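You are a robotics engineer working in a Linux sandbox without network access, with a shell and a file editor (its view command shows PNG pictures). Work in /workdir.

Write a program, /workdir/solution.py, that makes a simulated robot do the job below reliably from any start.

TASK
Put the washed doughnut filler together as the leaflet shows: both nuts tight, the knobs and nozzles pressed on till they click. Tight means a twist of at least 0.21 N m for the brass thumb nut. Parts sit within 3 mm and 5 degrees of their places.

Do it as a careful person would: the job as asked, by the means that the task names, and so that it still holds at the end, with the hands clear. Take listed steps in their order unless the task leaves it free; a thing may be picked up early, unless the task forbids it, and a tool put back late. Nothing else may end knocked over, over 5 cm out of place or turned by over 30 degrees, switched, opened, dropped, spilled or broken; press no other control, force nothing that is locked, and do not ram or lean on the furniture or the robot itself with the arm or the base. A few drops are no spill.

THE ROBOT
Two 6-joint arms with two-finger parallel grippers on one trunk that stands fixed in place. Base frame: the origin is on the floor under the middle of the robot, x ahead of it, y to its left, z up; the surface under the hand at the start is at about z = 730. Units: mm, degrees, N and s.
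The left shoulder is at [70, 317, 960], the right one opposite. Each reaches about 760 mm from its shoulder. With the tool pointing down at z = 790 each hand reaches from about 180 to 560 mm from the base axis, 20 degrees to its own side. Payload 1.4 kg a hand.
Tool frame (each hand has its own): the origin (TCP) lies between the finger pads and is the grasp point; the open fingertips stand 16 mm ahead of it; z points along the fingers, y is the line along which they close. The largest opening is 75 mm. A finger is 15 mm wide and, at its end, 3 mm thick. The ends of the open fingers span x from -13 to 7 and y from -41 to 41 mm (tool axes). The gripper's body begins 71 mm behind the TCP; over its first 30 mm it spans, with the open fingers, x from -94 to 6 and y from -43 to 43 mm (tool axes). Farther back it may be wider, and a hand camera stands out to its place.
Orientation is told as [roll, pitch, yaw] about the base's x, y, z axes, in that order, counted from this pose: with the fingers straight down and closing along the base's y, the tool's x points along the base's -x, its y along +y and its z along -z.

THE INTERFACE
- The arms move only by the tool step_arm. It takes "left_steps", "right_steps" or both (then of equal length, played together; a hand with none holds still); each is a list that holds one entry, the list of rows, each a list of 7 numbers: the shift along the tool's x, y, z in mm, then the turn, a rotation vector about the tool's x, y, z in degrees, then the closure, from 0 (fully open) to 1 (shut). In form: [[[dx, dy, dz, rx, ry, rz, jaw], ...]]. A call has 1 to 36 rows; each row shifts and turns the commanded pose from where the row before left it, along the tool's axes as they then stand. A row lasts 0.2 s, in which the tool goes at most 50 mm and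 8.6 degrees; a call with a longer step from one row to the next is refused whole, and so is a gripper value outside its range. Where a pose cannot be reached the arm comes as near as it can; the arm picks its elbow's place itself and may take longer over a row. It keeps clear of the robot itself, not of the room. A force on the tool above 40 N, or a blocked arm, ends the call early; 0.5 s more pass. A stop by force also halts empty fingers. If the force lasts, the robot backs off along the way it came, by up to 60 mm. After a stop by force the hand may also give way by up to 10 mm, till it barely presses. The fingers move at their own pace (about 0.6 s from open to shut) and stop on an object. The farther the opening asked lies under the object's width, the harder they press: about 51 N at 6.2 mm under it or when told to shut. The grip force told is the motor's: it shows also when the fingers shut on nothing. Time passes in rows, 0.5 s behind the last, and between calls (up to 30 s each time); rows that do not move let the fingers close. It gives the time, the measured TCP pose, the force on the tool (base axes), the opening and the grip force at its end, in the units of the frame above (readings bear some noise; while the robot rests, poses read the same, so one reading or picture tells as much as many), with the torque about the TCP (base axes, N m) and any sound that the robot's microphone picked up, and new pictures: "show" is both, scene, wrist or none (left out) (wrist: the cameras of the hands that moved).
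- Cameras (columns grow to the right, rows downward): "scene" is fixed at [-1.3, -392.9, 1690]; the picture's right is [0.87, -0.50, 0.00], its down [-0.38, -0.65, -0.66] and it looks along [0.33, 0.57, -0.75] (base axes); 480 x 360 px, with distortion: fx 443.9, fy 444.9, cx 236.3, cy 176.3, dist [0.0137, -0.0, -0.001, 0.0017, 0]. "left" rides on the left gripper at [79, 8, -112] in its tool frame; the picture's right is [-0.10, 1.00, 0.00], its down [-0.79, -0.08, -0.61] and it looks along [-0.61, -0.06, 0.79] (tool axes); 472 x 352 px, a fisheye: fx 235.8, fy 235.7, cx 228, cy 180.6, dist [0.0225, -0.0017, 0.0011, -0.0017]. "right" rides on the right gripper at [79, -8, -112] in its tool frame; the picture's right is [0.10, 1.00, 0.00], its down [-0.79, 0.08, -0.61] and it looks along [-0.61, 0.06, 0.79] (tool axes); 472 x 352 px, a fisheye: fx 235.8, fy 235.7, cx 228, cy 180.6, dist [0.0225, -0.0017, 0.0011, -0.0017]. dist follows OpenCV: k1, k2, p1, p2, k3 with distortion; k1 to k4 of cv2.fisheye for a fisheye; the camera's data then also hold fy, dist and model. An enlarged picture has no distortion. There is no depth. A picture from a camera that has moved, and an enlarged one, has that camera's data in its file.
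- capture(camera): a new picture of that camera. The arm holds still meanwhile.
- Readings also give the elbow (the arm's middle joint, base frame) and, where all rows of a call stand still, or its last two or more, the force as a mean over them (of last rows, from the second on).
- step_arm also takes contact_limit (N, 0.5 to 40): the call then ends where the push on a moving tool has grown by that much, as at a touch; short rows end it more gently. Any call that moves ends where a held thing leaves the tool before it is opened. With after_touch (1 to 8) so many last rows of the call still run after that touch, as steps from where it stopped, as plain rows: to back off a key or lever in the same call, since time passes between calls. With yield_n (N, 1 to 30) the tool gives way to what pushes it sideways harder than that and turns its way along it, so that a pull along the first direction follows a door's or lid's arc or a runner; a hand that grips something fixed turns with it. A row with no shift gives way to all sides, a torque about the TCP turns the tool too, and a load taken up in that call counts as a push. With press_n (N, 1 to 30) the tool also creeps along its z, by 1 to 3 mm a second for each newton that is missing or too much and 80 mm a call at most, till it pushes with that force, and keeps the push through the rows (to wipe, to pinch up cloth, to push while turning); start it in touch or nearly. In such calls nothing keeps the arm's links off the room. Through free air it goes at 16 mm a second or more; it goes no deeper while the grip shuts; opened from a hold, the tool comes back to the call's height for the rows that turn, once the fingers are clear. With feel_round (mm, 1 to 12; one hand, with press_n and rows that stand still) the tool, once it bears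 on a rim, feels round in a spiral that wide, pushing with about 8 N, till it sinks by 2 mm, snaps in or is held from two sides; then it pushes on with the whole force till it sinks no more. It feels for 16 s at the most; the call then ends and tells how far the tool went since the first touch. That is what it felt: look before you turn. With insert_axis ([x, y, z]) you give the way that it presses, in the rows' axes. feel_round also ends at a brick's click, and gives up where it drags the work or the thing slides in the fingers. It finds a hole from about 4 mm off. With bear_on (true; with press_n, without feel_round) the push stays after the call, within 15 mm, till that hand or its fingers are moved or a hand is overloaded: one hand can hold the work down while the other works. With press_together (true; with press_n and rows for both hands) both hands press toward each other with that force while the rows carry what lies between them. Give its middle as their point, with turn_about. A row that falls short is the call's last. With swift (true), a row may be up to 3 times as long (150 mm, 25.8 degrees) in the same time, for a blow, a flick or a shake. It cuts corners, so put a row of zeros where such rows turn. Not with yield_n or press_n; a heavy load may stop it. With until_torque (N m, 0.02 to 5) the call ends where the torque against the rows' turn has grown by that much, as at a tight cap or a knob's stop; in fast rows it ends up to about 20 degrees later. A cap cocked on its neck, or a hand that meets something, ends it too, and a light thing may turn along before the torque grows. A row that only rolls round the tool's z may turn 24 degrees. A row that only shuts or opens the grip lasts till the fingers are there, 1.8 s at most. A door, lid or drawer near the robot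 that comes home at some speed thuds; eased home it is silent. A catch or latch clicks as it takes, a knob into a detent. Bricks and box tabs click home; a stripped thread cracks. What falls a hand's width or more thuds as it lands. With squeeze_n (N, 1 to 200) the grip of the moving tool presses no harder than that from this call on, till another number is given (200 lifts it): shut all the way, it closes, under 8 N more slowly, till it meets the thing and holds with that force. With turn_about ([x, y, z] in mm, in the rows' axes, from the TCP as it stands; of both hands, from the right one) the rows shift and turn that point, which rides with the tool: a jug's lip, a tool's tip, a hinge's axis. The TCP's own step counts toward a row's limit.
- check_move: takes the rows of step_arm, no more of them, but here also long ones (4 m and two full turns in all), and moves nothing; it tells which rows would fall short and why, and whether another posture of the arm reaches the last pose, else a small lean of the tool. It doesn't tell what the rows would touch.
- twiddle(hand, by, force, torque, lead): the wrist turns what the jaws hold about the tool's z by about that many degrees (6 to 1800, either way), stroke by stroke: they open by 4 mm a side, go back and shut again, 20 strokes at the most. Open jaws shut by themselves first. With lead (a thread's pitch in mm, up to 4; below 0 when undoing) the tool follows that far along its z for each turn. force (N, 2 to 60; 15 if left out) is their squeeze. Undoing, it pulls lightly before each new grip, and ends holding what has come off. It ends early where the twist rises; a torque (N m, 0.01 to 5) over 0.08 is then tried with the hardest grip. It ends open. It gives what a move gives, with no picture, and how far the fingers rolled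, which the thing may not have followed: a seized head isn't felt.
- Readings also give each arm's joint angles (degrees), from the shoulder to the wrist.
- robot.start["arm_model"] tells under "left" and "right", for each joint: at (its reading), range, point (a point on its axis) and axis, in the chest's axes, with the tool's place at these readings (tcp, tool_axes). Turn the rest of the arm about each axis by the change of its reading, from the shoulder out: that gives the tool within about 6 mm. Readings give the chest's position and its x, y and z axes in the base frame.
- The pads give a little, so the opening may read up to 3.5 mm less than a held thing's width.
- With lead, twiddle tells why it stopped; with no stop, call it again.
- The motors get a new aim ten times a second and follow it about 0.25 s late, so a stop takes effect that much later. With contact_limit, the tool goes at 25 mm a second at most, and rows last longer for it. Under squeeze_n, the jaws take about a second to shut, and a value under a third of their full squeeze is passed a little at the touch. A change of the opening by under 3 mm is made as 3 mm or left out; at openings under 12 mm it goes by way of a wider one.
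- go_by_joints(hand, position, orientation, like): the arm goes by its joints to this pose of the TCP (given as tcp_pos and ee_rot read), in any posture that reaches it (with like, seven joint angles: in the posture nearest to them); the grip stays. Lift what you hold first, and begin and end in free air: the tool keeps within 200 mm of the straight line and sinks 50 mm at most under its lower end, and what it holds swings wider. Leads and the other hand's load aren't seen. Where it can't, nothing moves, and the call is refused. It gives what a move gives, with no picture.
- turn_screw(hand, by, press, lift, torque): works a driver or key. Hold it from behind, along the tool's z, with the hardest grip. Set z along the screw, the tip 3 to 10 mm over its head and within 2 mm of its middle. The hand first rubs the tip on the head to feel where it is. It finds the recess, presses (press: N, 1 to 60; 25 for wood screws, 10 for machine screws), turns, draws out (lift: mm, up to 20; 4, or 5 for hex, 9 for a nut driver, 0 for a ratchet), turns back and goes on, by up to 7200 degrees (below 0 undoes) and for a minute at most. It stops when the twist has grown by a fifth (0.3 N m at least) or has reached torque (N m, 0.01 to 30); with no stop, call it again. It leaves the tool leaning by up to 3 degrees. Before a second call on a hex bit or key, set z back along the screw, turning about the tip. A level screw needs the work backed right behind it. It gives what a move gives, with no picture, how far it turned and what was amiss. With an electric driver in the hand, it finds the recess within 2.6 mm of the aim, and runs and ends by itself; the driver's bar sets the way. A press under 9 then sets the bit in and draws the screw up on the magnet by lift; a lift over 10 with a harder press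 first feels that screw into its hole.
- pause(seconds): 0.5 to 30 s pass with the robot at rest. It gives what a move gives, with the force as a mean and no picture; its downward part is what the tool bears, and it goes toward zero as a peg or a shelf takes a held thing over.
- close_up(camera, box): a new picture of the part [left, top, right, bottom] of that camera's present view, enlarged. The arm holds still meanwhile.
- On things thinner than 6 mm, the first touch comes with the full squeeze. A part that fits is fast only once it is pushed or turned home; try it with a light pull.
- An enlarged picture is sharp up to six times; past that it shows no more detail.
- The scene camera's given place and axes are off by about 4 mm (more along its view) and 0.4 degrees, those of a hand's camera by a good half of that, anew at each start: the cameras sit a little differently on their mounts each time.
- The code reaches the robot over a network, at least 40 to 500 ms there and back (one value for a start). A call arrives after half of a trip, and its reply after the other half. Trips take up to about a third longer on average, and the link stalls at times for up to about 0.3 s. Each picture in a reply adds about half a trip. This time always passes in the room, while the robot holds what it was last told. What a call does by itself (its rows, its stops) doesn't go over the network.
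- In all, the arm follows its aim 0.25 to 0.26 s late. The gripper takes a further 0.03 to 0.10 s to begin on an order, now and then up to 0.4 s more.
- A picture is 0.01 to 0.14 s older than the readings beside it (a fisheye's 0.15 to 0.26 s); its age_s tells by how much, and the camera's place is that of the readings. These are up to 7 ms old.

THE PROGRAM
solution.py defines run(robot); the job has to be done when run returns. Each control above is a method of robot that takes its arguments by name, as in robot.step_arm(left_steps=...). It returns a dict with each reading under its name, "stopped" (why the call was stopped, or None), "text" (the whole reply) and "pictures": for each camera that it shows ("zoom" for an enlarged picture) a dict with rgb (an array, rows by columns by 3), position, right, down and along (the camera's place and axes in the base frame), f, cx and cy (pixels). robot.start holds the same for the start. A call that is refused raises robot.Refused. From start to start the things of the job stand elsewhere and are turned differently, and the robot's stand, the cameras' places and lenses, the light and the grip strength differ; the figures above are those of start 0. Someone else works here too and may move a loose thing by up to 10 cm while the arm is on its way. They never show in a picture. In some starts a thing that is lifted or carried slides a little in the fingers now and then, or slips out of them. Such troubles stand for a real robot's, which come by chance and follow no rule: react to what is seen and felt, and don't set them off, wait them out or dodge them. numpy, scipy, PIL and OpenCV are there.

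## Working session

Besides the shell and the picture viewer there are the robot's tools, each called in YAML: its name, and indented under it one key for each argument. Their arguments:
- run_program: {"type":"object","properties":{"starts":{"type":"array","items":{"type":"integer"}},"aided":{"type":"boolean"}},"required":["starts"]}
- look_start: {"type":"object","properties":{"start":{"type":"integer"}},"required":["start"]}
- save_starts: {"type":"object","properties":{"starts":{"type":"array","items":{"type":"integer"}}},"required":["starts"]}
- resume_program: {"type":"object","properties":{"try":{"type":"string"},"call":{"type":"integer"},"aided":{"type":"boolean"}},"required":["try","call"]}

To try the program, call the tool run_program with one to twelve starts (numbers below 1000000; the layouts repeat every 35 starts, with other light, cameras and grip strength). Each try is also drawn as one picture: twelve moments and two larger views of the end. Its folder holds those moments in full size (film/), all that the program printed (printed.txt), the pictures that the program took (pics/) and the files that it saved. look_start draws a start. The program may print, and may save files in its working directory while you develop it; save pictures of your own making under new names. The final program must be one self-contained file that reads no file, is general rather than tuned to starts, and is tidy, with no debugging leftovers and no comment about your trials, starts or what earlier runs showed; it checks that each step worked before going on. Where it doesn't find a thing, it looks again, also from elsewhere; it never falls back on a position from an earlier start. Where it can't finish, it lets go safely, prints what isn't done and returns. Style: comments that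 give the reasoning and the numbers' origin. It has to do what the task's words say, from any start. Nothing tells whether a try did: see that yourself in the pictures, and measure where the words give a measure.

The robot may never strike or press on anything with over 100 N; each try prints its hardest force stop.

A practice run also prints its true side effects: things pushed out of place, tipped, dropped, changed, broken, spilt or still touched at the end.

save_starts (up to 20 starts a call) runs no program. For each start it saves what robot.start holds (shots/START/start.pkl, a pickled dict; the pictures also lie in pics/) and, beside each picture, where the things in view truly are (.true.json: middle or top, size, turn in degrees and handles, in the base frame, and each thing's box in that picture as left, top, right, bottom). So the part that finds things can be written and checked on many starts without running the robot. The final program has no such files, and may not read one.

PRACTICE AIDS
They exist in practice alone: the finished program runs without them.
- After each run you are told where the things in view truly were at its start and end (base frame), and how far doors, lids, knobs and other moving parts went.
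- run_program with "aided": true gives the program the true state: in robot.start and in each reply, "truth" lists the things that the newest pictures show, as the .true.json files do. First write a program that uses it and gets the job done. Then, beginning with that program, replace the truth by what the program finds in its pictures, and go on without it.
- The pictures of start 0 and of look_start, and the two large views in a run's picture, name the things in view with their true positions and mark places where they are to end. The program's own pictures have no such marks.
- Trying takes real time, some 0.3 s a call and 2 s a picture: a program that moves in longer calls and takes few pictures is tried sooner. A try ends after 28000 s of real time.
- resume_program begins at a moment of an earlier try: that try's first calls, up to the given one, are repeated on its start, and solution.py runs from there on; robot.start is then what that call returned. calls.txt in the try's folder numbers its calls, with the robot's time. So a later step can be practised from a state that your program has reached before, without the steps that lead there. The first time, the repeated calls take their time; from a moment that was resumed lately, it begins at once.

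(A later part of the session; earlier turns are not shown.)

View /workdir/tmp/s.png

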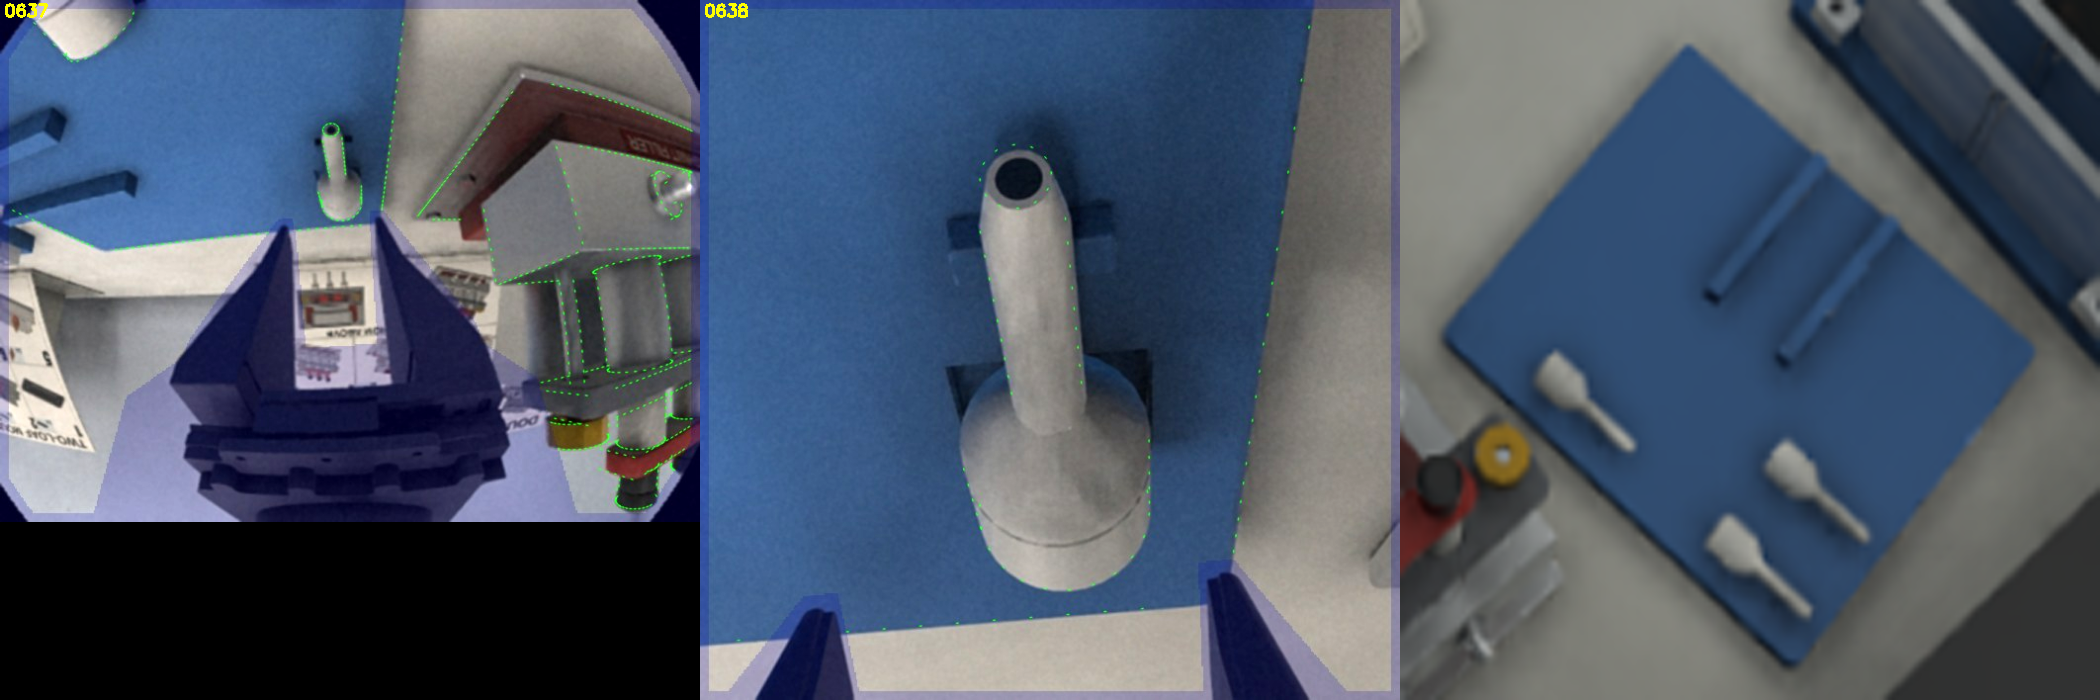

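```bash
cd /workdir; wc -l src/*.py dev/*.py; cat src/a_math.py src/b_shape.py
```

```text
    90 src/a_math.py
   147 src/b_shape.py
   177 src/c_parts.py
   134 src/d_view.py
   168 src/e_scene.py
   277 src/f_arm.py
   168 src/g_search.py
    56 src/h_grasp.py
   188 src/i_bench.py
   183 src/j_job.py
    92 dev/base.py
    27 dev/core.py
    43 dev/dims.py
    88 dev/fit0.py
    23 dev/fix0.py
   115 dev/harness.py
    22 dev/load.py
     6 dev/res.py
  2004 total
import copy
import functools
import itertools

import cv2
import numpy as np
from scipy.spatial.transform import Rotation

# ---------------------------------------------------------------------------------------------
# Poses are 4 x 4 matrices, in mm; every helper also takes stacks of them.
# ---------------------------------------------------------------------------------------------
X, Y, Z = np.eye(3)


def norm(v):
    return np.linalg.norm(v, axis=-1)


def unit(v):
    v = np.asarray(v, float)
    return v / (norm(v)[..., None] + 1e-12)


def shift(v):
    v = np.asarray(v, float)
    pose = np.tile(np.eye(4), v.shape[:-1] + (1, 1))
    pose[..., :3, 3] = v
    return pose


def turn(axis, degrees=1.0):
    """A turn about an axis through the origin; a rotation vector in degrees will do alone."""
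    vector = np.asarray(axis, float) * np.asarray(degrees, float)[..., None]
    pose = shift(0 * vector)
    matrices = Rotation.from_rotvec(vector.reshape(-1, 3), degrees=True).as_matrix()
    pose[..., :3, :3] = matrices.reshape(vector.shape + (3,))
    return pose


def turn_of(pose):
    """The rotation vector of a pose, in degrees."""
    vectors = Rotation.from_matrix(pose[..., :3, :3].reshape(-1, 3, 3)).as_rotvec(degrees=True)
    return vectors.reshape(pose.shape[:-2] + (3,))


def place_of(pose):
    return pose[..., :3, 3]


def inverse(pose):
    return np.linalg.inv(pose)


def apply(pose, points):
    """Rows of points, carried by a pose (or by each of a stack)."""
    return points @ np.swapaxes(pose[..., :3, :3], -1, -2) + pose[..., None, :3, 3]


def nudge(pose, twist, about):
    """The pose after a shift twist[:3] and a turn twist[3:] about a point, in base axes."""
    return shift(about + twist[..., :3]) @ turn(twist[..., 3:]) @ shift(-about) @ pose


def twist_between(start, end, about):
    """The twist that nudges `start` into `end`."""
    step = end @ inverse(start)
    return np.concatenate([apply(step, about[None])[..., 0, :] - about, turn_of(step)], -1)


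def between(start, end, shares):
    """Poses on the straight way from one pose to another."""
    shares = np.asarray(shares, float)[..., None]
    about = place_of(start)
    return nudge(start, shares * twist_between(start, end, about), about)


def angle(a, b):
    return np.degrees(np.arccos(np.clip((unit(a) * unit(b)).sum(-1), -1, 1)))


def swing(a, b):
    """The least turn that takes direction a to direction b."""
    axis = np.cross(a, b)
    return turn(unit(axis + 1e-9 * np.cross(a, [0.6, 0.8, 0.1])), angle(a, b))


def lattice(*ranges):
    return np.array(list(itertools.product(*ranges)), float)


# ---------------------------------------------------------------------------------------------
# Shapes: what a thing fills (for clearance and sight lines) and which edges it shows.
# ---------------------------------------------------------------------------------------------
class Shape:
    """Boxes and cylinders, with samples (point, tangent) along the edges worth looking for."""

    def __init__(self, step=5.0, side_step=None):
        self.step, self.side_step = step, side_step or step
        self.solids = []   # (frame, half sizes, is a cylinder along the frame's z)
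        self.cones = []    # (frame, r0, z0, r1, z1): round faces, whose outline depends on the view
        self.edges = np.zeros((0, 6))
        self.radius = 0    # of a ball

    def line(self, a, b):
        a, b = np.array(a, float), np.array(b, float)
        count = max(2, int(norm(b - a) / self.step))
        shares = np.linspace(0.06, 0.94, count)[:, None]   # corners are rounded
        self.add_edges(np.eye(4), a + shares * (b - a), np.tile(unit(b - a), (count, 1)))

    def ring(self, centre, radius, frame=np.eye(4), count=None):
        around = circle(count or max(12, int(8 * radius / self.step)))
        self.add_edges(frame, np.array(centre) + radius * around, np.cross(Z, around))

    def add_edges(self, frame, points, tangents):
        rows = np.hstack([apply(frame, points), tangents @ frame[:3, :3].T])
        self.edges = np.vstack([self.edges, rows])

    def box(self, xs, ys, zs, rims=(), corners=False, frame=np.eye(4)):
        """A box; `rims` are the heights at which its outline counts as an edge."""
        low, high = np.array([xs, ys, zs], float).T
        self.solids.append((frame @ shift((low + high) / 2), (high - low) / 2, False))
        for z in rims:
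            for i in (0, 1):
                self.line((xs[0], ys[i], z), (xs[1], ys[i], z))
                self.line((xs[i], ys[0], z), (xs[i], ys[1], z))
        if corners:
            for x, y in itertools.product(xs, ys):
                self.line((x, y, zs[0]), (x, y, zs[1]))

    def lathe(self, sections, rings=(), frame=np.eye(4)):
        """A round thing along the frame's z: sections (r0, z0, r1, z1) and edge rings (r, z)."""
        for r0, z0, r1, z1 in sections:
            r = (r0 + r1) / 2
            self.solids.append((frame @ shift((z0 + z1) / 2 * Z), np.array([r, r, (z1 - z0) / 2]), True))
            self.cones.append((frame, r0, z0, r1, z1))
        for r, z in rings:
            self.ring(z * Z, r, frame)

    def outline(self, pose, eye):
        """Points and tangents of all edges, hidden or not, at a pose (or a stack) from the eye."""
        stack = pose.shape[:-2]
        eye = apply(inverse(pose), eye[None])
        points = [np.broadcast_to(self.edges[:, :3], stack + (len(self.edges), 3))]
        tangents = [np.broadcast_to(self.edges[:, 3:], points[0].shape)]
        for frame, r0, z0, r1, z1 in self.cones:
            local = apply(inverse(frame), eye)
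            # The sight line grazes a cone along the two generators at this angle from the eye.
            level = r0 + (r1 - r0) / (z1 - z0) * (local[..., 2] - z0)
            graze = np.arccos(np.clip(level / (norm(local[..., :2]) + 1e-6), -1, 1))
            shares = np.linspace(0.1, 0.9, max(2, int((z1 - z0) / self.side_step)))[:, None]
            for side in (-1, 1):
                a = np.arctan2(local[..., 1], local[..., 0]) + side * graze
                out = np.stack([np.cos(a), np.sin(a), 0 * a], -1)
                along = (r1 - r0) * out + (z1 - z0) * Z
                points.append(apply(frame, r0 * out + z0 * Z + shares * along))
                tangents.append(np.broadcast_to(unit(along) @ frame[:3, :3].T, points[-1].shape))
        if self.radius:
            sight, share = unit(eye), self.radius / norm(eye)[..., None]
            across = unit(np.cross(sight, [0.01, 1, 0]))
            around = circle(24)
            out = around[:, :1] * across + around[:, 1:2] * np.cross(sight, across)
            points.append(self.radius * (share * sight + np.sqrt(np.abs(1 - share ** 2)) * out))
            tangents.append(np.cross(sight, out))
        return (apply(pose, np.concatenate(points, -2)),
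                np.concatenate(tangents, -2) @ np.swapaxes(pose[..., :3, :3], -1, -2))

    @property
    def skin(self):
        """Points well inside the shape, at which a picture should have its colour."""
        spots = np.vstack([0.55 * np.eye(3), -0.55 * np.eye(3)])
        return np.concatenate([apply(frame, spots * half) for frame, half, _ in self.solids])

    def hull(self):
        """Points all over the surface, some 12 mm apart."""
        points = []
        for frame, half, is_round in self.solids:
            xs, ys, zs = (np.linspace(-h, h, 2 + int(h / 7)) for h in half)
            section = half[0] * circle(8) if is_round else lattice(xs, ys, [0])
            points += [apply(frame, section + z * Z) for z in zs]
        return np.concatenate(points)

    def solids_at(self, pose):
        return [(pose @ frame, half, is_round) for frame, half, is_round in self.solids]


def circle(count):
    a = np.arange(count) * 2 * np.pi / count
    return np.stack([np.cos(a), np.sin(a), 0 * a], 1)


def gap(solids, points, reach=30.0):
    """Each point's distance from the nearest solid: below 0 inside, `reach` at the most."""
    flat = points.reshape(-1, 3)
    x, y, z = np.ascontiguousarray(flat.T, np.float32)
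    spans = [(c.min() - reach, c.max() + reach) for c in (x, y, z)]
    result = np.full(len(flat), reach)
    for frame, half, is_round in solids:
        middle, size = place_of(frame), np.abs(frame[:3, :3]) @ half
        if any(m + s < low or m - s > high for m, s, (low, high) in zip(middle, size, spans)):
            continue
        low, high = np.float32(middle - size - reach), np.float32(middle + size + reach)
        near = np.flatnonzero((z < high[2]) & (z > low[2]) & (x < high[0]) & (x > low[0])
                              & (y < high[1]) & (y > low[1]))
        local = np.abs((flat[near] - middle) @ frame[:3, :3])
        over = local - half
        if is_round:
            over = np.stack([norm(local[:, :2]) - half[0], over[:, 2]], 1)
        result[near] = np.minimum(result[near], norm(np.maximum(over, 0)) + np.minimum(over.max(1), 0))
    return result.reshape(points.shape[:-1])


def in_sight(solids, points, eye, skin=0.7):
    """Which points the eye sees. Solids lose a thin skin, so that their own edges show."""
    flat = points.reshape(-1, 3)
    seen = np.ones(len(flat), bool)
    rays = unit(flat - eye)
    for frame, half, is_round in solids:
        to_middle = place_of(frame) - eye
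        near = np.flatnonzero(seen & (rays @ to_middle > np.sqrt(max(0, to_middle @ to_middle - half @ half)))
                              if to_middle @ to_middle > half @ half else seen)
        if not len(near):
            continue
        start = -to_middle @ frame[:3, :3]
        way = (flat[near] - eye) @ frame[:3, :3] + 1e-9
        inner = np.maximum(half - skin, 0.1)
        a, b = (-inner - start) / way, (inner - start) / way
        enter, leave = np.minimum(a, b).max(1), np.maximum(a, b).min(1)
        if is_round:
            square = (way[:, :2] ** 2).sum(1)
            middle = -(way[:, :2] @ start[:2]) / square
            root = np.sqrt(np.maximum(middle ** 2 - (start[:2] @ start[:2] - inner[0] ** 2) / square, 0))
            enter, leave = np.maximum(enter, middle - root), np.minimum(leave, middle + root)
        seen[near] = ~((enter < leave) & (enter < 1) & (leave > 0))
    return seen.reshape(points.shape[:-1])
```

```bash
cd /workdir; cat src/c_parts.py src/d_view.py
```

```text
# ---------------------------------------------------------------------------------------------
# The kit. Sizes are the parts' own, in mm, measured in pictures; where they lie is looked up.
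# The body's and the trays' origins lie on the bench, x pointing away from the robot.
# ---------------------------------------------------------------------------------------------
BENCH = 730.0
ROW = (0.0, 55.0, -55.0)     # seats, spigots, holes and pockets all come at this pitch
STUDS = (102.0, -102.0)
# Colours as shares of red, green and blue, with the bench as white.
GREY, RED, BRASS, BLUE = (0.33, 0.33, 0.34), (0.68, 0.16, 0.16), (0.53, 0.39, 0.08), (0.15, 0.32, 0.53)


def body_shape():
    shape = Shape()
    top, front = P(75.0, 'H'), P(32.8, 'bx')
    shape.box((-front, front), (-P(120.3, 'by'), P(120.3, 'by')), (P(32.0, 'bz'), top), [top], True)
    shape.line((-front, -120, P(32.0, 'bz')), (-front, 120, P(32.0, 'bz')))
    foot = P(6.3, 'baz')
    shape.box((P(-38.5, 'bax0'), P(121.0, 'bax1')), (-P(130.0, 'bay'), P(130.0, 'bay')), (0, foot), [foot])
    shape.box((-26, 106), (-100, 100), (6, 32))                        # red plinth
    shape.box((30, 116), (-76, 76), (30, 110))                         # hopper
    rim = P(135.5, 'hz')
    shape.box((P(55.0, 'hx0'), P(119.0, 'hx1')), (-P(82.7, 'hy'), P(82.7, 'hy')), (100, rim), [rim])
    for y in ROW:
        shape.ring((0, y, top), P(19.2, 'sr'))
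        flange, pin, face, tip = P(11.0, 'flr'), P(5.0, 'sgr'), P(37.0, 'flx'), P(51.0, 'sgx')
        shape.lathe([(flange, front, flange, face), (pin, face, pin, tip)],
                    [(flange, face), (P(3.7, 'sgtr'), P(52.6, 'sgt'))],
                    shift((0, y, P(50.6, 'sgz'))) @ turn(Y, -90))
    for y in STUDS:
        shank, thread = P(3.3, 'str'), P(4.0, 'thr')
        shape.lathe([(shank, top, shank, 136), (thread, 136, thread, 151)], [(3.4, P(152.0, 'stz'))], shift(y * Y))
    return shape


def deep_tray_shape():
    shape = Shape(7)
    top = P(20.0, 'lz')
    shape.box((P(-85.2, 'lx0'), P(205.3, 'lx1')), (-P(87.5, 'ly'), P(87.5, 'ly')), (0, top), [0.8, top])
    for y in ROW:
        shape.ring((P(-60.0, 'lhx'), y, top), P(6.9, 'lhr'))
        shape.ring((P(75.0, 'lpx'), y, top), P(20.0, 'lpr'))
    return shape


def flat_tray_shape():
    shape = Shape(7)
    top = P(11.7, 'rz')
    shape.box((P(-140.0, 'rx0'), P(140.5, 'rx1')), (P(-86.2, 'ry0'), P(154.6, 'ry1')), (0, top), [0.8, top])
    return shape


def leaflet_shape():
    """The leaflet on its stand, leaning back by 30 degrees: its outline and printed grid."""
    shape, lean = Shape(12), turn(Y, 30)
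    shape.box((0, 20), (-214, 214), (0, 306), frame=lean)
    lines = [((-213, z), (213, z)) for z in (3, 100, 188, 276, 305)]
    lines += [((y, low), (y, 276)) for y, low in ((213, 3), (101.5, 12), (0, 100), (-101.5, 100), (-213, 3))]
    for ends in lines:
        shape.line(*apply(lean, np.array([(0, y, z) for y, z in ends])))
    return shape


def room_shape():
    """What stands round the body, which is bolted to the bench: bench, walls, the other kit."""
    shape = Shape(12)
    shape.box((-225, 500), (-1100, 560), (-40, 0))
    shape.line((-225, -450, 0), (-225, 540, 0))
    shape.box((-800, 500), (550, 600), (-40, 800))
    shape.box((480, 530), (-1100, 560), (-40, 800))
    shape.box((-180, 400), (-1000, -465), (0, 25))
    shape.box((-150, 400), (-1000, -480), (0, 90))
    return shape


def trunk_shape():
    shape = Shape()
    shape.box((-150, 120), (-150, 150), (500, 1200))
    return shape


# The loose parts have their origin in their middle and their z upward as they are put on.
def ball_shape():
    shape = Shape()
    shape.radius = 9.5
    shape.lathe([(6.5, -6.5, 6.5, 6.5)])
    shape.cones = []
    return shape


def barrel_shape():
    """The wall mirrors the bench and hardly shows, so most samples go to the rim and the hole."""
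    shape = Shape(5, 6)
    shape.lathe([(18, -30, 18, 30)])
    for r, z, count in (P(17.8, 'bor'), 29.6, 24), (P(14.5, 'bir'), 30, 40), (18, -29.5, 20), (P(5.5, 'bhr'), -30, 20):
        shape.ring(z * Z, r, count=count)
    return shape


def nut_shape():
    shape = Shape(3)
    shape.lathe([(14.4, -3, 14.4, 8), (8, -8, 8, -3)],
                [(14.4, 8), (14.4, -3), (4.3, 8), (7.5, -8), (4.5, -8)])
    return shape


def piston_shape():
    shape = Shape(4)
    r, shoulder, stem = P(13.5, 'pr'), P(36.0, 'ptz'), P(3.7, 'psr')
    shape.lathe([(r, -59.5, r, shoulder), (stem, shoulder, stem, 58)],
                [(r, shoulder), (P(2.6, 'ptr'), 59.5), (r, -58.5)])
    return shape


def knob_shape():
    shape = Shape(3)
    shape.lathe([(P(10.8, 'kr0'), -12.5, P(10.8, 'kr0'), 2), (P(11.8, 'kr'), 2, P(11.8, 'kr'), 9), (12, 9, 8, 12.5)],
                [(P(10.8, 'kr0'), P(-11.2, 'kbz')), (P(11.8, 'kr'), P(9.0, 'kz'))])
    return shape


def nozzle_shape():
    shape = Shape(4)
    r, tube, neck, cone = P(11.0, 'nr'), P(3.8, 'ntr'), P(-5.2, 'nc2'), P(-13.0, 'nc')
    shape.lathe([(r, -35, r, cone), (r, cone, tube, neck), (tube, neck, tube, 32)],
                [(r, P(-34.7, 'nb')), (3, P(35.0, 'nt'))])
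    return shape


def slab_shape(width, length, holes):
    shape = Shape()
    shape.box((-width / 2, width / 2), (-length / 2, length / 2), (-6, 6), [-5.7, 5.7])
    for y, r in holes:
        shape.ring((0, y, 6), r)
    return shape


class Kind:
    """A sort of part: shape, colour, the poses that look the same, and the ways it can rest."""

    def __init__(self, name, shape, colour, size, weight, holds, is_round=True):
        self.name, self.shape, self.colour, self.size = name, shape, np.array(colour), np.array(size, float)
        self.weight, self.is_round = weight, is_round
        self.holds = holds     # (z, cost) of the places where it may be gripped
        self.spins = turn(Z, np.arange(0, 360, 15 if is_round else 180))
        if shape.radius:
            self.spins = (self.spins[:, None] @ turn(Y, np.arange(-50, 51, 10))).reshape(-1, 4, 4)
        self.rests = [np.eye(4)] if shape.radius else [np.eye(4), turn(X, 180), turn(Y, 90)]

    def height(self, pose):
        """How far the part's middle is above its lowest point."""
        up = np.abs(pose[2, :3])
        if self.shape.radius:
            return self.shape.radius
        return (np.hypot(*up[:2]) * self.size[0] + up[2] * self.size[2] if self.is_round else up @ self.size) / 2


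BODY, LEAFLET, ROOM, TRUNK = body_shape(), leaflet_shape(), room_shape(), trunk_shape()
DEEP_TRAY, FLAT_TRAY = deep_tray_shape(), flat_tray_shape()
BALL = Kind("ball", ball_shape(), RED, (19, 19, 19), 0, [(0, 0)])
BARREL = Kind("barrel", barrel_shape(), GREY, (36, 36, 60), 1.8, [(16, 0), (0, 0.3)])
NUT = Kind("nut", nut_shape(), BRASS, (28, 28, 16), 0.6, [(2.5, 0)])
PISTON = Kind("piston", piston_shape(), GREY, (27, 27, 119), 0.7, [(24, 0), (0, 1)])
KNOB = Kind("knob", knob_shape(), GREY, (24, 24, 25), 0.1, [(3, 0)])
NOZZLE = Kind("nozzle", nozzle_shape(), GREY, (22, 22, 70), 0.1, [(-22, 0)])
PLATE = Kind("plate", slab_shape(50, 236, [(y, P(14.4, 'ph')) for y in ROW] + [(y, P(4.8, 'phr')) for y in STUDS]),
             GREY, (50, 236, 12), 2.5, [(0, 0)], False)
BAR = Kind("bar", slab_shape(26, 150, [(y, P(4.8, 'bh')) for y in ROW]), RED, (26, 150, 12), 0.6, [(0, 0)], False)
KINDS = [BALL, NUT, BAR, PLATE, PISTON, NOZZLE, KNOB, BARREL]    # the easiest to see come first

# What each tray is made to hold, and where.
DEEP_TRAY_HOLDS = ([(KNOB, shift((0, y, 32.5))) for y in ROW]
                   + [(PISTON, shift((165, y, 65.5))) for y in ROW])
FLAT_TRAY_HOLDS = ([(PLATE, shift((0, 0, 30)) @ turn(Z, 90)), (BAR, shift((0, -68, 30)) @ turn(Z, 90))]
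                   + [(NOZZLE, shift((x, y, 20)) @ turn(Y, -90))
                      for x, y in ((-93.3, 74), (-93.3, 129), (41.7, 129))])


# ---------------------------------------------------------------------------------------------
# Pictures
# ---------------------------------------------------------------------------------------------
class View:
    """One picture, and the frame of the camera that took it."""

    def __init__(self, picture, camera, blinds, white=None):
        self.camera, self.pose = camera, camera.pose
        self.focal = np.array([picture["f"], picture.get("fy", picture["f"])], np.float32)
        self.centre = np.array([picture["cx"], picture["cy"]], np.float32)
        self.fisheye = picture["dist"] if picture.get("model") == "fisheye" else None
        rgb = cv2.GaussianBlur(picture["rgb"].astype(np.float32), (0, 0), 0.7)
        self.white = white_of(rgb) if white is None else white
        self.image = np.clip(rgb * (130 / self.white), 0, 255).astype(np.uint8)
        self.grain = 0.4 + 1.5 * np.percentile(norm(np.diff(rgb[::3], axis=1) * 130 / self.white), 35) / 3 ** 0.5
        self.clear = np.zeros(rgb.shape[:2], np.uint8)
        self.clear[4:-4, 4:-4] = 1
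        if self.fisheye is not None:   # the lens leaves the corners black, from 1.15 f on
            self.clear &= norm(np.indices(self.clear.shape).T - self.centre[::-1]).T < 1.13 * self.focal[0]
        for corners in blinds:
            hull = cv2.convexHull(np.clip(self.project(corners), -3000, 3000).astype(np.int32))
            cv2.fillConvexPoly(self.clear, hull, 0)
        self.clear = cv2.erode(self.clear, np.ones((5, 5), np.uint8))
        self.fresh, self.maps = self.clear, {}

    def kept(self, camera, outlines):
        """The view for a later search, blind to the edges that known things account for."""
        view = copy.copy(self)
        view.camera, view.maps, view.fresh = camera, {}, self.fresh.copy()
        for points, tangents, step in outlines:
            ends = self.project(points[:, None] + 0.6 * step * tangents[:, None] * [[-1], [1]])
            cv2.polylines(view.fresh, np.round(ends).astype(np.int32), False, 0, 4)
        return view

    @property
    def eye(self):
        return place_of(self.pose)

    def project(self, points):
        local = (points - self.eye.astype(points.dtype)) @ self.pose[:3, :3].astype(points.dtype)
        if self.fisheye is None:
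            scale = 1 / np.maximum(local[..., 2], 1e-3)
        else:
            off_axis = np.hypot(local[..., 0], local[..., 1]) + 1e-6
            theta = np.arctan2(off_axis, local[..., 2])
            k1, k2, k3, k4 = map(float, self.fisheye)
            square = np.minimum(theta * theta, 1.5)
            scale = theta * (1 + square * (k1 + square * (k2 + square * (k3 + square * k4)))) / off_axis
        return local[..., :2] * scale[..., None] * self.focal + self.centre

    def cell(self, pixels):
        """Row and column of the nearest pixel; outside the picture, of its (masked) border."""
        height, width = self.clear.shape
        return (np.clip(pixels[..., 1] + 0.5, 0, height - 1).astype(int),
                np.clip(pixels[..., 0] + 0.5, 0, width - 1).astype(int))

    def shows(self, points):
        return self.clear[self.cell(self.project(points))] > 0

    def tint(self, points, colour):
        """How like a colour the picture is at these points, from 0 to 1."""
        rgb = self.image[self.cell(self.project(points))] + 3.0
        return np.exp(-0.5 * (norm(rgb / rgb.sum(-1, keepdims=True) - colour) / 0.13) ** 2)

    def lines(self, points, tangents):
        """Where edge samples show: pixels, and unit vectors along and across the edge."""
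        pixels = self.project(points)
        along = unit(self.project(points + 0.1 * tangents) - pixels)
        return pixels, along, along[..., ::-1] * [-1, 1]

    def edges_near(self, lines, doubt):
        """For each sample, how far across it the likeliest edge lies (px) and its weight (0 to 1)."""
        pixels, along, across = lines
        half = int(min(26, 2.5 * doubt.max() + 3))
        steps = np.arange(-half, half + 1.0)
        spots = np.float32(pixels[:, None] + steps[:, None] * across[:, None])
        picture = self.image.astype(np.float32)
        before, middle, after = (cv2.remap(picture, spots + np.float32(side * along[:, None]), None,
                                           cv2.INTER_LINEAR, borderMode=cv2.BORDER_REPLICATE)
                                 for side in (-1.5, 0, 1.5))
        profile = (before + middle + after) / 3
        # Grey levels per pixel across the edge, less what an edge of another direction would add.
        slope = (norm(profile[:, 2:] - profile[:, :-2]) / 2 - 0.2 * norm(after - before)[:, 1:-1]) / 3 ** 0.5
        left, here, right = slope[:, :-2], slope[:, 1:-1], slope[:, 2:]
        peaks = here * (here >= left) * (here >= right)
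        steps = steps[2:-2]
        best = np.argmax(np.minimum(peaks, 12) * np.exp(-0.5 * (steps / doubt[:, None]) ** 2), 1)
        left, here, right, peak = (a[np.arange(len(best)), best] for a in (left, here, right, peaks))
        miss = steps[best] + np.clip(0.5 * (left - right) / (left - 2 * here + right - 1e-6), -0.5, 0.5)
        return miss, self.strength(peak) / (1 + (miss / (0.8 * doubt)) ** 2) ** 2

    def strength(self, slope):
        """0 for a slope that the picture's grain may give, 1 for one that is surely an edge."""
        return np.clip((slope - self.grain) / (1 + self.grain), 0, 1)

    def edge_maps(self, slack):
        """For each of 8 directions: is there such an edge within `slack` px, beyond chance?"""
        if slack not in self.maps:
            dx, dy = (cv2.Sobel(self.image, cv2.CV_32F, 1 - i, i, scale=1 / 8) for i in (0, 1))
            xx, xy, yy = ((a * b).mean(2) for a, b in ((dx, dx), (dx, dy), (dy, dy)))
            layers = []
            for a in np.arange(8) * np.pi / 8:
                square = np.abs(xx * np.cos(a) ** 2 + xy * np.sin(2 * a) + yy * np.sin(a) ** 2)
                slope = np.sqrt(square) - 2 * np.sqrt(np.abs(xx + yy - square))
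                layer = np.float32(self.strength(slope) * self.fresh)
                layer = cv2.dilate(layer, np.ones((2 * slack - 1,) * 2, np.uint8))
                layers.append(cv2.GaussianBlur(layer, (0, 0), 0.6 * slack))
            layers = np.array(layers)
            self.maps[slack] = np.int8(100 * (layers - 0.7 * layers.mean(0)))
        return self.maps[slack]

    def busy(self, points):
        """How much unexplained edge there is within some 10 px of each point."""
        if "busy" not in self.maps:
            self.maps["busy"] = cv2.blur(self.edge_maps(2).max(0).clip(0).astype(np.uint8), (21, 21))
        return self.maps["busy"][self.cell(self.project(points))] / 100

    def votes(self, points, tangents, offsets, slack):
        """The summed edge evidence for an outline at each of many offsets, and the samples' count."""
        across = self.lines(points, tangents)[2]
        layer = np.round(np.arctan2(across[:, 1], across[:, 0]) * 8 / np.pi).astype(int) % 8
        row, column = self.cell(self.project(np.float32(points) + np.float32(offsets[:, None])))
        clear = self.fresh[row, column]
        return (self.edge_maps(slack)[layer, row, column] * clear).sum(1) / 100, clear.sum(1)


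def white_of(rgb):
    """The bench's colour: that of the bright and nearly grey pixels."""
    pixels = rgb[::4, ::4].reshape(-1, 3)
    pixels = pixels[np.ptp(pixels, axis=1) < 0.22 * pixels.max(1)]
    bright = pixels.sum(1)
    return np.median(pixels[bright > 0.6 * np.percentile(bright, 90)], 0) + 1
```

```bash
cd /workdir; cat src/e_scene.py
```

```text
# ---------------------------------------------------------------------------------------------
# What is where. The arms' links, the cameras and all things form a tree of frames whose small
# errors are the state of one Kalman filter; each picture corrects them by the edges it shows.
# ---------------------------------------------------------------------------------------------
class Frame:
    """A pose within a parent: a known motion (a joint, say), then a part that is estimated."""

    def __init__(self, parent, local, slot=None, shape=None):
        self.parent, self.local, self.slot, self.shape = parent, local, slot, shape
        self.motion = np.eye(4)
        self.pivot = place_of(local).copy()

    @property
    def base(self):
        return self.parent.pose @ self.motion if self.parent else self.motion

    @property
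    def pose(self):
        return self.base @ self.local


class Scene:
    SIZE = 6 * 52

    def __init__(self):
        self.frames = []
        self.cov = np.zeros((self.SIZE, self.SIZE))
        self.things = []     # the frames that fill space
        self.anchor = self.add(None, np.eye(4), [0] * 6, BODY)    # bolted down: all else is told from it

    def add(self, parent, local, doubt, shape=None):
        start = 6 * len(self.frames)
        self.frames.append(Frame(parent, local, slice(start, start + 6), shape))
        self.reset(self.frames[-1], parent, local, doubt)
        return self.frames[-1]

    def reset(self, frame, parent, local, doubt, pivot=None):
        """Start a frame afresh; doubt is along and about the parent's axes, in mm and degrees."""
        frame.parent, frame.local = parent, local
        frame.pivot = place_of(local).copy() if pivot is None else pivot
        self.cov[frame.slot] = self.cov[:, frame.slot] = 0
        self.loosen(frame, doubt)

    def set_down(self, frame, pose, doubt):
        self.reset(frame, self.anchor, inverse(self.anchor.pose) @ pose, doubt)

    def loosen(self, frame, doubt):
        self.cov[frame.slot, frame.slot] += np.diag(np.square(doubt))

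    def fade(self, frame, share, doubt):
        """Keep only a share of what is known of an error that is `doubt` in size."""
        frame.local = between(np.eye(4), frame.local, share)
        self.cov[frame.slot] *= share
        self.cov[:, frame.slot] *= share
        self.loosen(frame, np.multiply(doubt, np.sqrt(1 - share ** 2)))

    def save(self):
        return self.cov.copy(), [(f, f.parent, f.local, f.pivot) for f in self.frames]

    def restore(self, state):
        self.cov = state[0].copy()
        for frame, parent, local, pivot in state[1]:
            frame.parent, frame.local, frame.pivot = parent, local, pivot

    def solids(self, without=()):
        return [s for thing in self.things if thing not in without for s in thing.shape.solids_at(thing.pose)]

    def lever(self, frame, about):
        """The matrix that turns the state into this frame's twist about a point."""
        matrix = np.zeros((6, self.SIZE))
        while frame:
            if frame.slot:
                base = frame.base
                axes, arm = base[:3, :3], about - apply(base, frame.pivot[None])[0]
                block = matrix[:, frame.slot]
                block[:3, :3] = block[3:, 3:] = axes
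                block[:3, 3:] = np.radians(np.cross(axes.T, arm).T)
            frame = frame.parent
        return matrix

    def samples(self, view, things, solids):
        """For each thing, which of its edge samples the view should show."""
        points = [thing.shape.outline(thing.pose, view.eye)[0] for thing in things]
        joined = np.concatenate(points)
        seen = view.shows(joined)
        seen[seen] = in_sight(solids, joined[seen], view.eye)
        return np.split(seen, np.cumsum([len(p) for p in points])[:-1])

    def first_guess(self, things, view):
        """The state that explains the sideways shift at which the things' edges match best."""
        masks = self.samples(view, things, self.solids())
        points, tangents = (np.concatenate(a)[np.concatenate(masks)][::3]
                            for a in zip(*[thing.shape.outline(thing.pose, view.eye) for thing in things]))
        if len(points) < 20:
            return np.zeros(self.SIZE)
        about = points.mean(0)
        across = np.linalg.svd(unit(about - view.eye)[None])[2][1:]
        row = across @ (self.lever(things[np.argmax([m.sum() for m in masks])], about) - self.lever(view.camera, about))[:3]
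        cov = row @ self.cov @ row.T + 0.3 * np.eye(2)
        shifts = lattice(*[np.linspace(-4, 4, 21)] * 2)
        shifts = shifts[norm(shifts) <= 4] @ np.linalg.cholesky(cov).T
        votes = view.votes(points, tangents, shifts @ across, 2)[0]
        return self.cov @ row.T @ np.linalg.solve(cov, shifts[np.argmax(votes)])

    def fit(self, things, views, rounds=5, widest=10.0, guess=None):
        """Correct the state by the things' edges. Gives each thing's (matched, expected) samples.

        The search for an edge is as wide as the filter's doubt at first, and narrows each round.
        """
        start = np.array([frame.local for frame in self.frames])
        pivots = np.array([frame.pivot for frame in self.frames])

        def move_to(state):
            for frame, local in zip(self.frames, nudge(start, state.reshape(-1, 6)[:len(start)], pivots)):
                frame.local = local
            for view in views:
                view.pose = view.camera.pose
            return state

        offset = move_to(np.zeros(self.SIZE) if guess is None else guess)
        others = self.solids(things)
        for count in range(rounds):
            tally = {thing: np.zeros(2) for thing in things}
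            if count % 3 == 0:
                solids = others + [s for thing in things for s in thing.shape.solids_at(thing.pose)]
                seen = [self.samples(view, things, solids) for view in views]
            rows, misses = [np.zeros((1, self.SIZE))], [np.zeros(1)]
            for view, masks in zip(views, seen):
                for thing, mask in zip(things, masks):
                    if mask.sum() >= 4:
                        width = max(0, 1 - count / (rounds - 2))
                        row, miss, matched = self.measure(view, thing, mask, widest, width)
                        rows.append(row)
                        misses.append(miss)
                        tally[thing] += matched
            rows, misses = np.concatenate(rows), np.concatenate(misses)
            spread = self.cov @ rows.T
            gain = np.linalg.solve(rows @ spread + np.eye(len(rows)), spread.T).T
            offset = move_to(gain @ (misses + rows @ offset))
        self.cov -= gain @ spread.T
        self.cov = (self.cov + self.cov.T) / 2
        return tally

    def measure(self, view, thing, mask, widest, width):
        """One thing's edges in one view, boiled down to six equations of unit variance."""
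        points, tangents = (a[mask] for a in thing.shape.outline(thing.pose, view.eye))
        lines = view.lines(points, tangents)
        moved = view.project(points[:, None] + 0.1 * np.eye(3)) - lines[0][:, None]
        per_mm = (moved * lines[2][:, None]).sum(2) / 0.1
        about = points.mean(0)
        jacobian = np.hstack([per_mm, np.radians(np.cross(points - about, per_mm))])
        lever = self.lever(thing, about) - self.lever(view.camera, about)
        spread = np.sqrt(((jacobian @ (lever @ self.cov @ lever.T)) * jacobian).sum(1).clip(0))
        # In the end an edge may be off by a pixel, or by the 0.4 mm that the shapes are true to.
        least = np.hypot(1.0, 0.4 * norm(per_mm))
        doubt = least * np.maximum(1, np.minimum(1.3 * spread, widest) / least) ** width
        miss, weight = view.edges_near(lines, doubt)
        scale = 0.6 * np.sqrt(weight) / doubt    # neighbouring samples share their errors
        packed = np.linalg.qr(np.column_stack([jacobian, miss]) * scale[:, None], mode="r")[:6]
        fresh = view.fresh[view.cell(lines[0])]
        return packed[:, :6] @ lever, packed[:, 6], (weight @ fresh, fresh.sum())

    def kept(self, view, things):
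        outlines = [(*(a[mask] for a in thing.shape.outline(thing.pose, view.eye)), thing.shape.step)
                    for thing, mask in zip(things, self.samples(view, things, self.solids()))]
        return view.kept(Frame(self.anchor, inverse(self.anchor.pose) @ view.pose), outlines)
```

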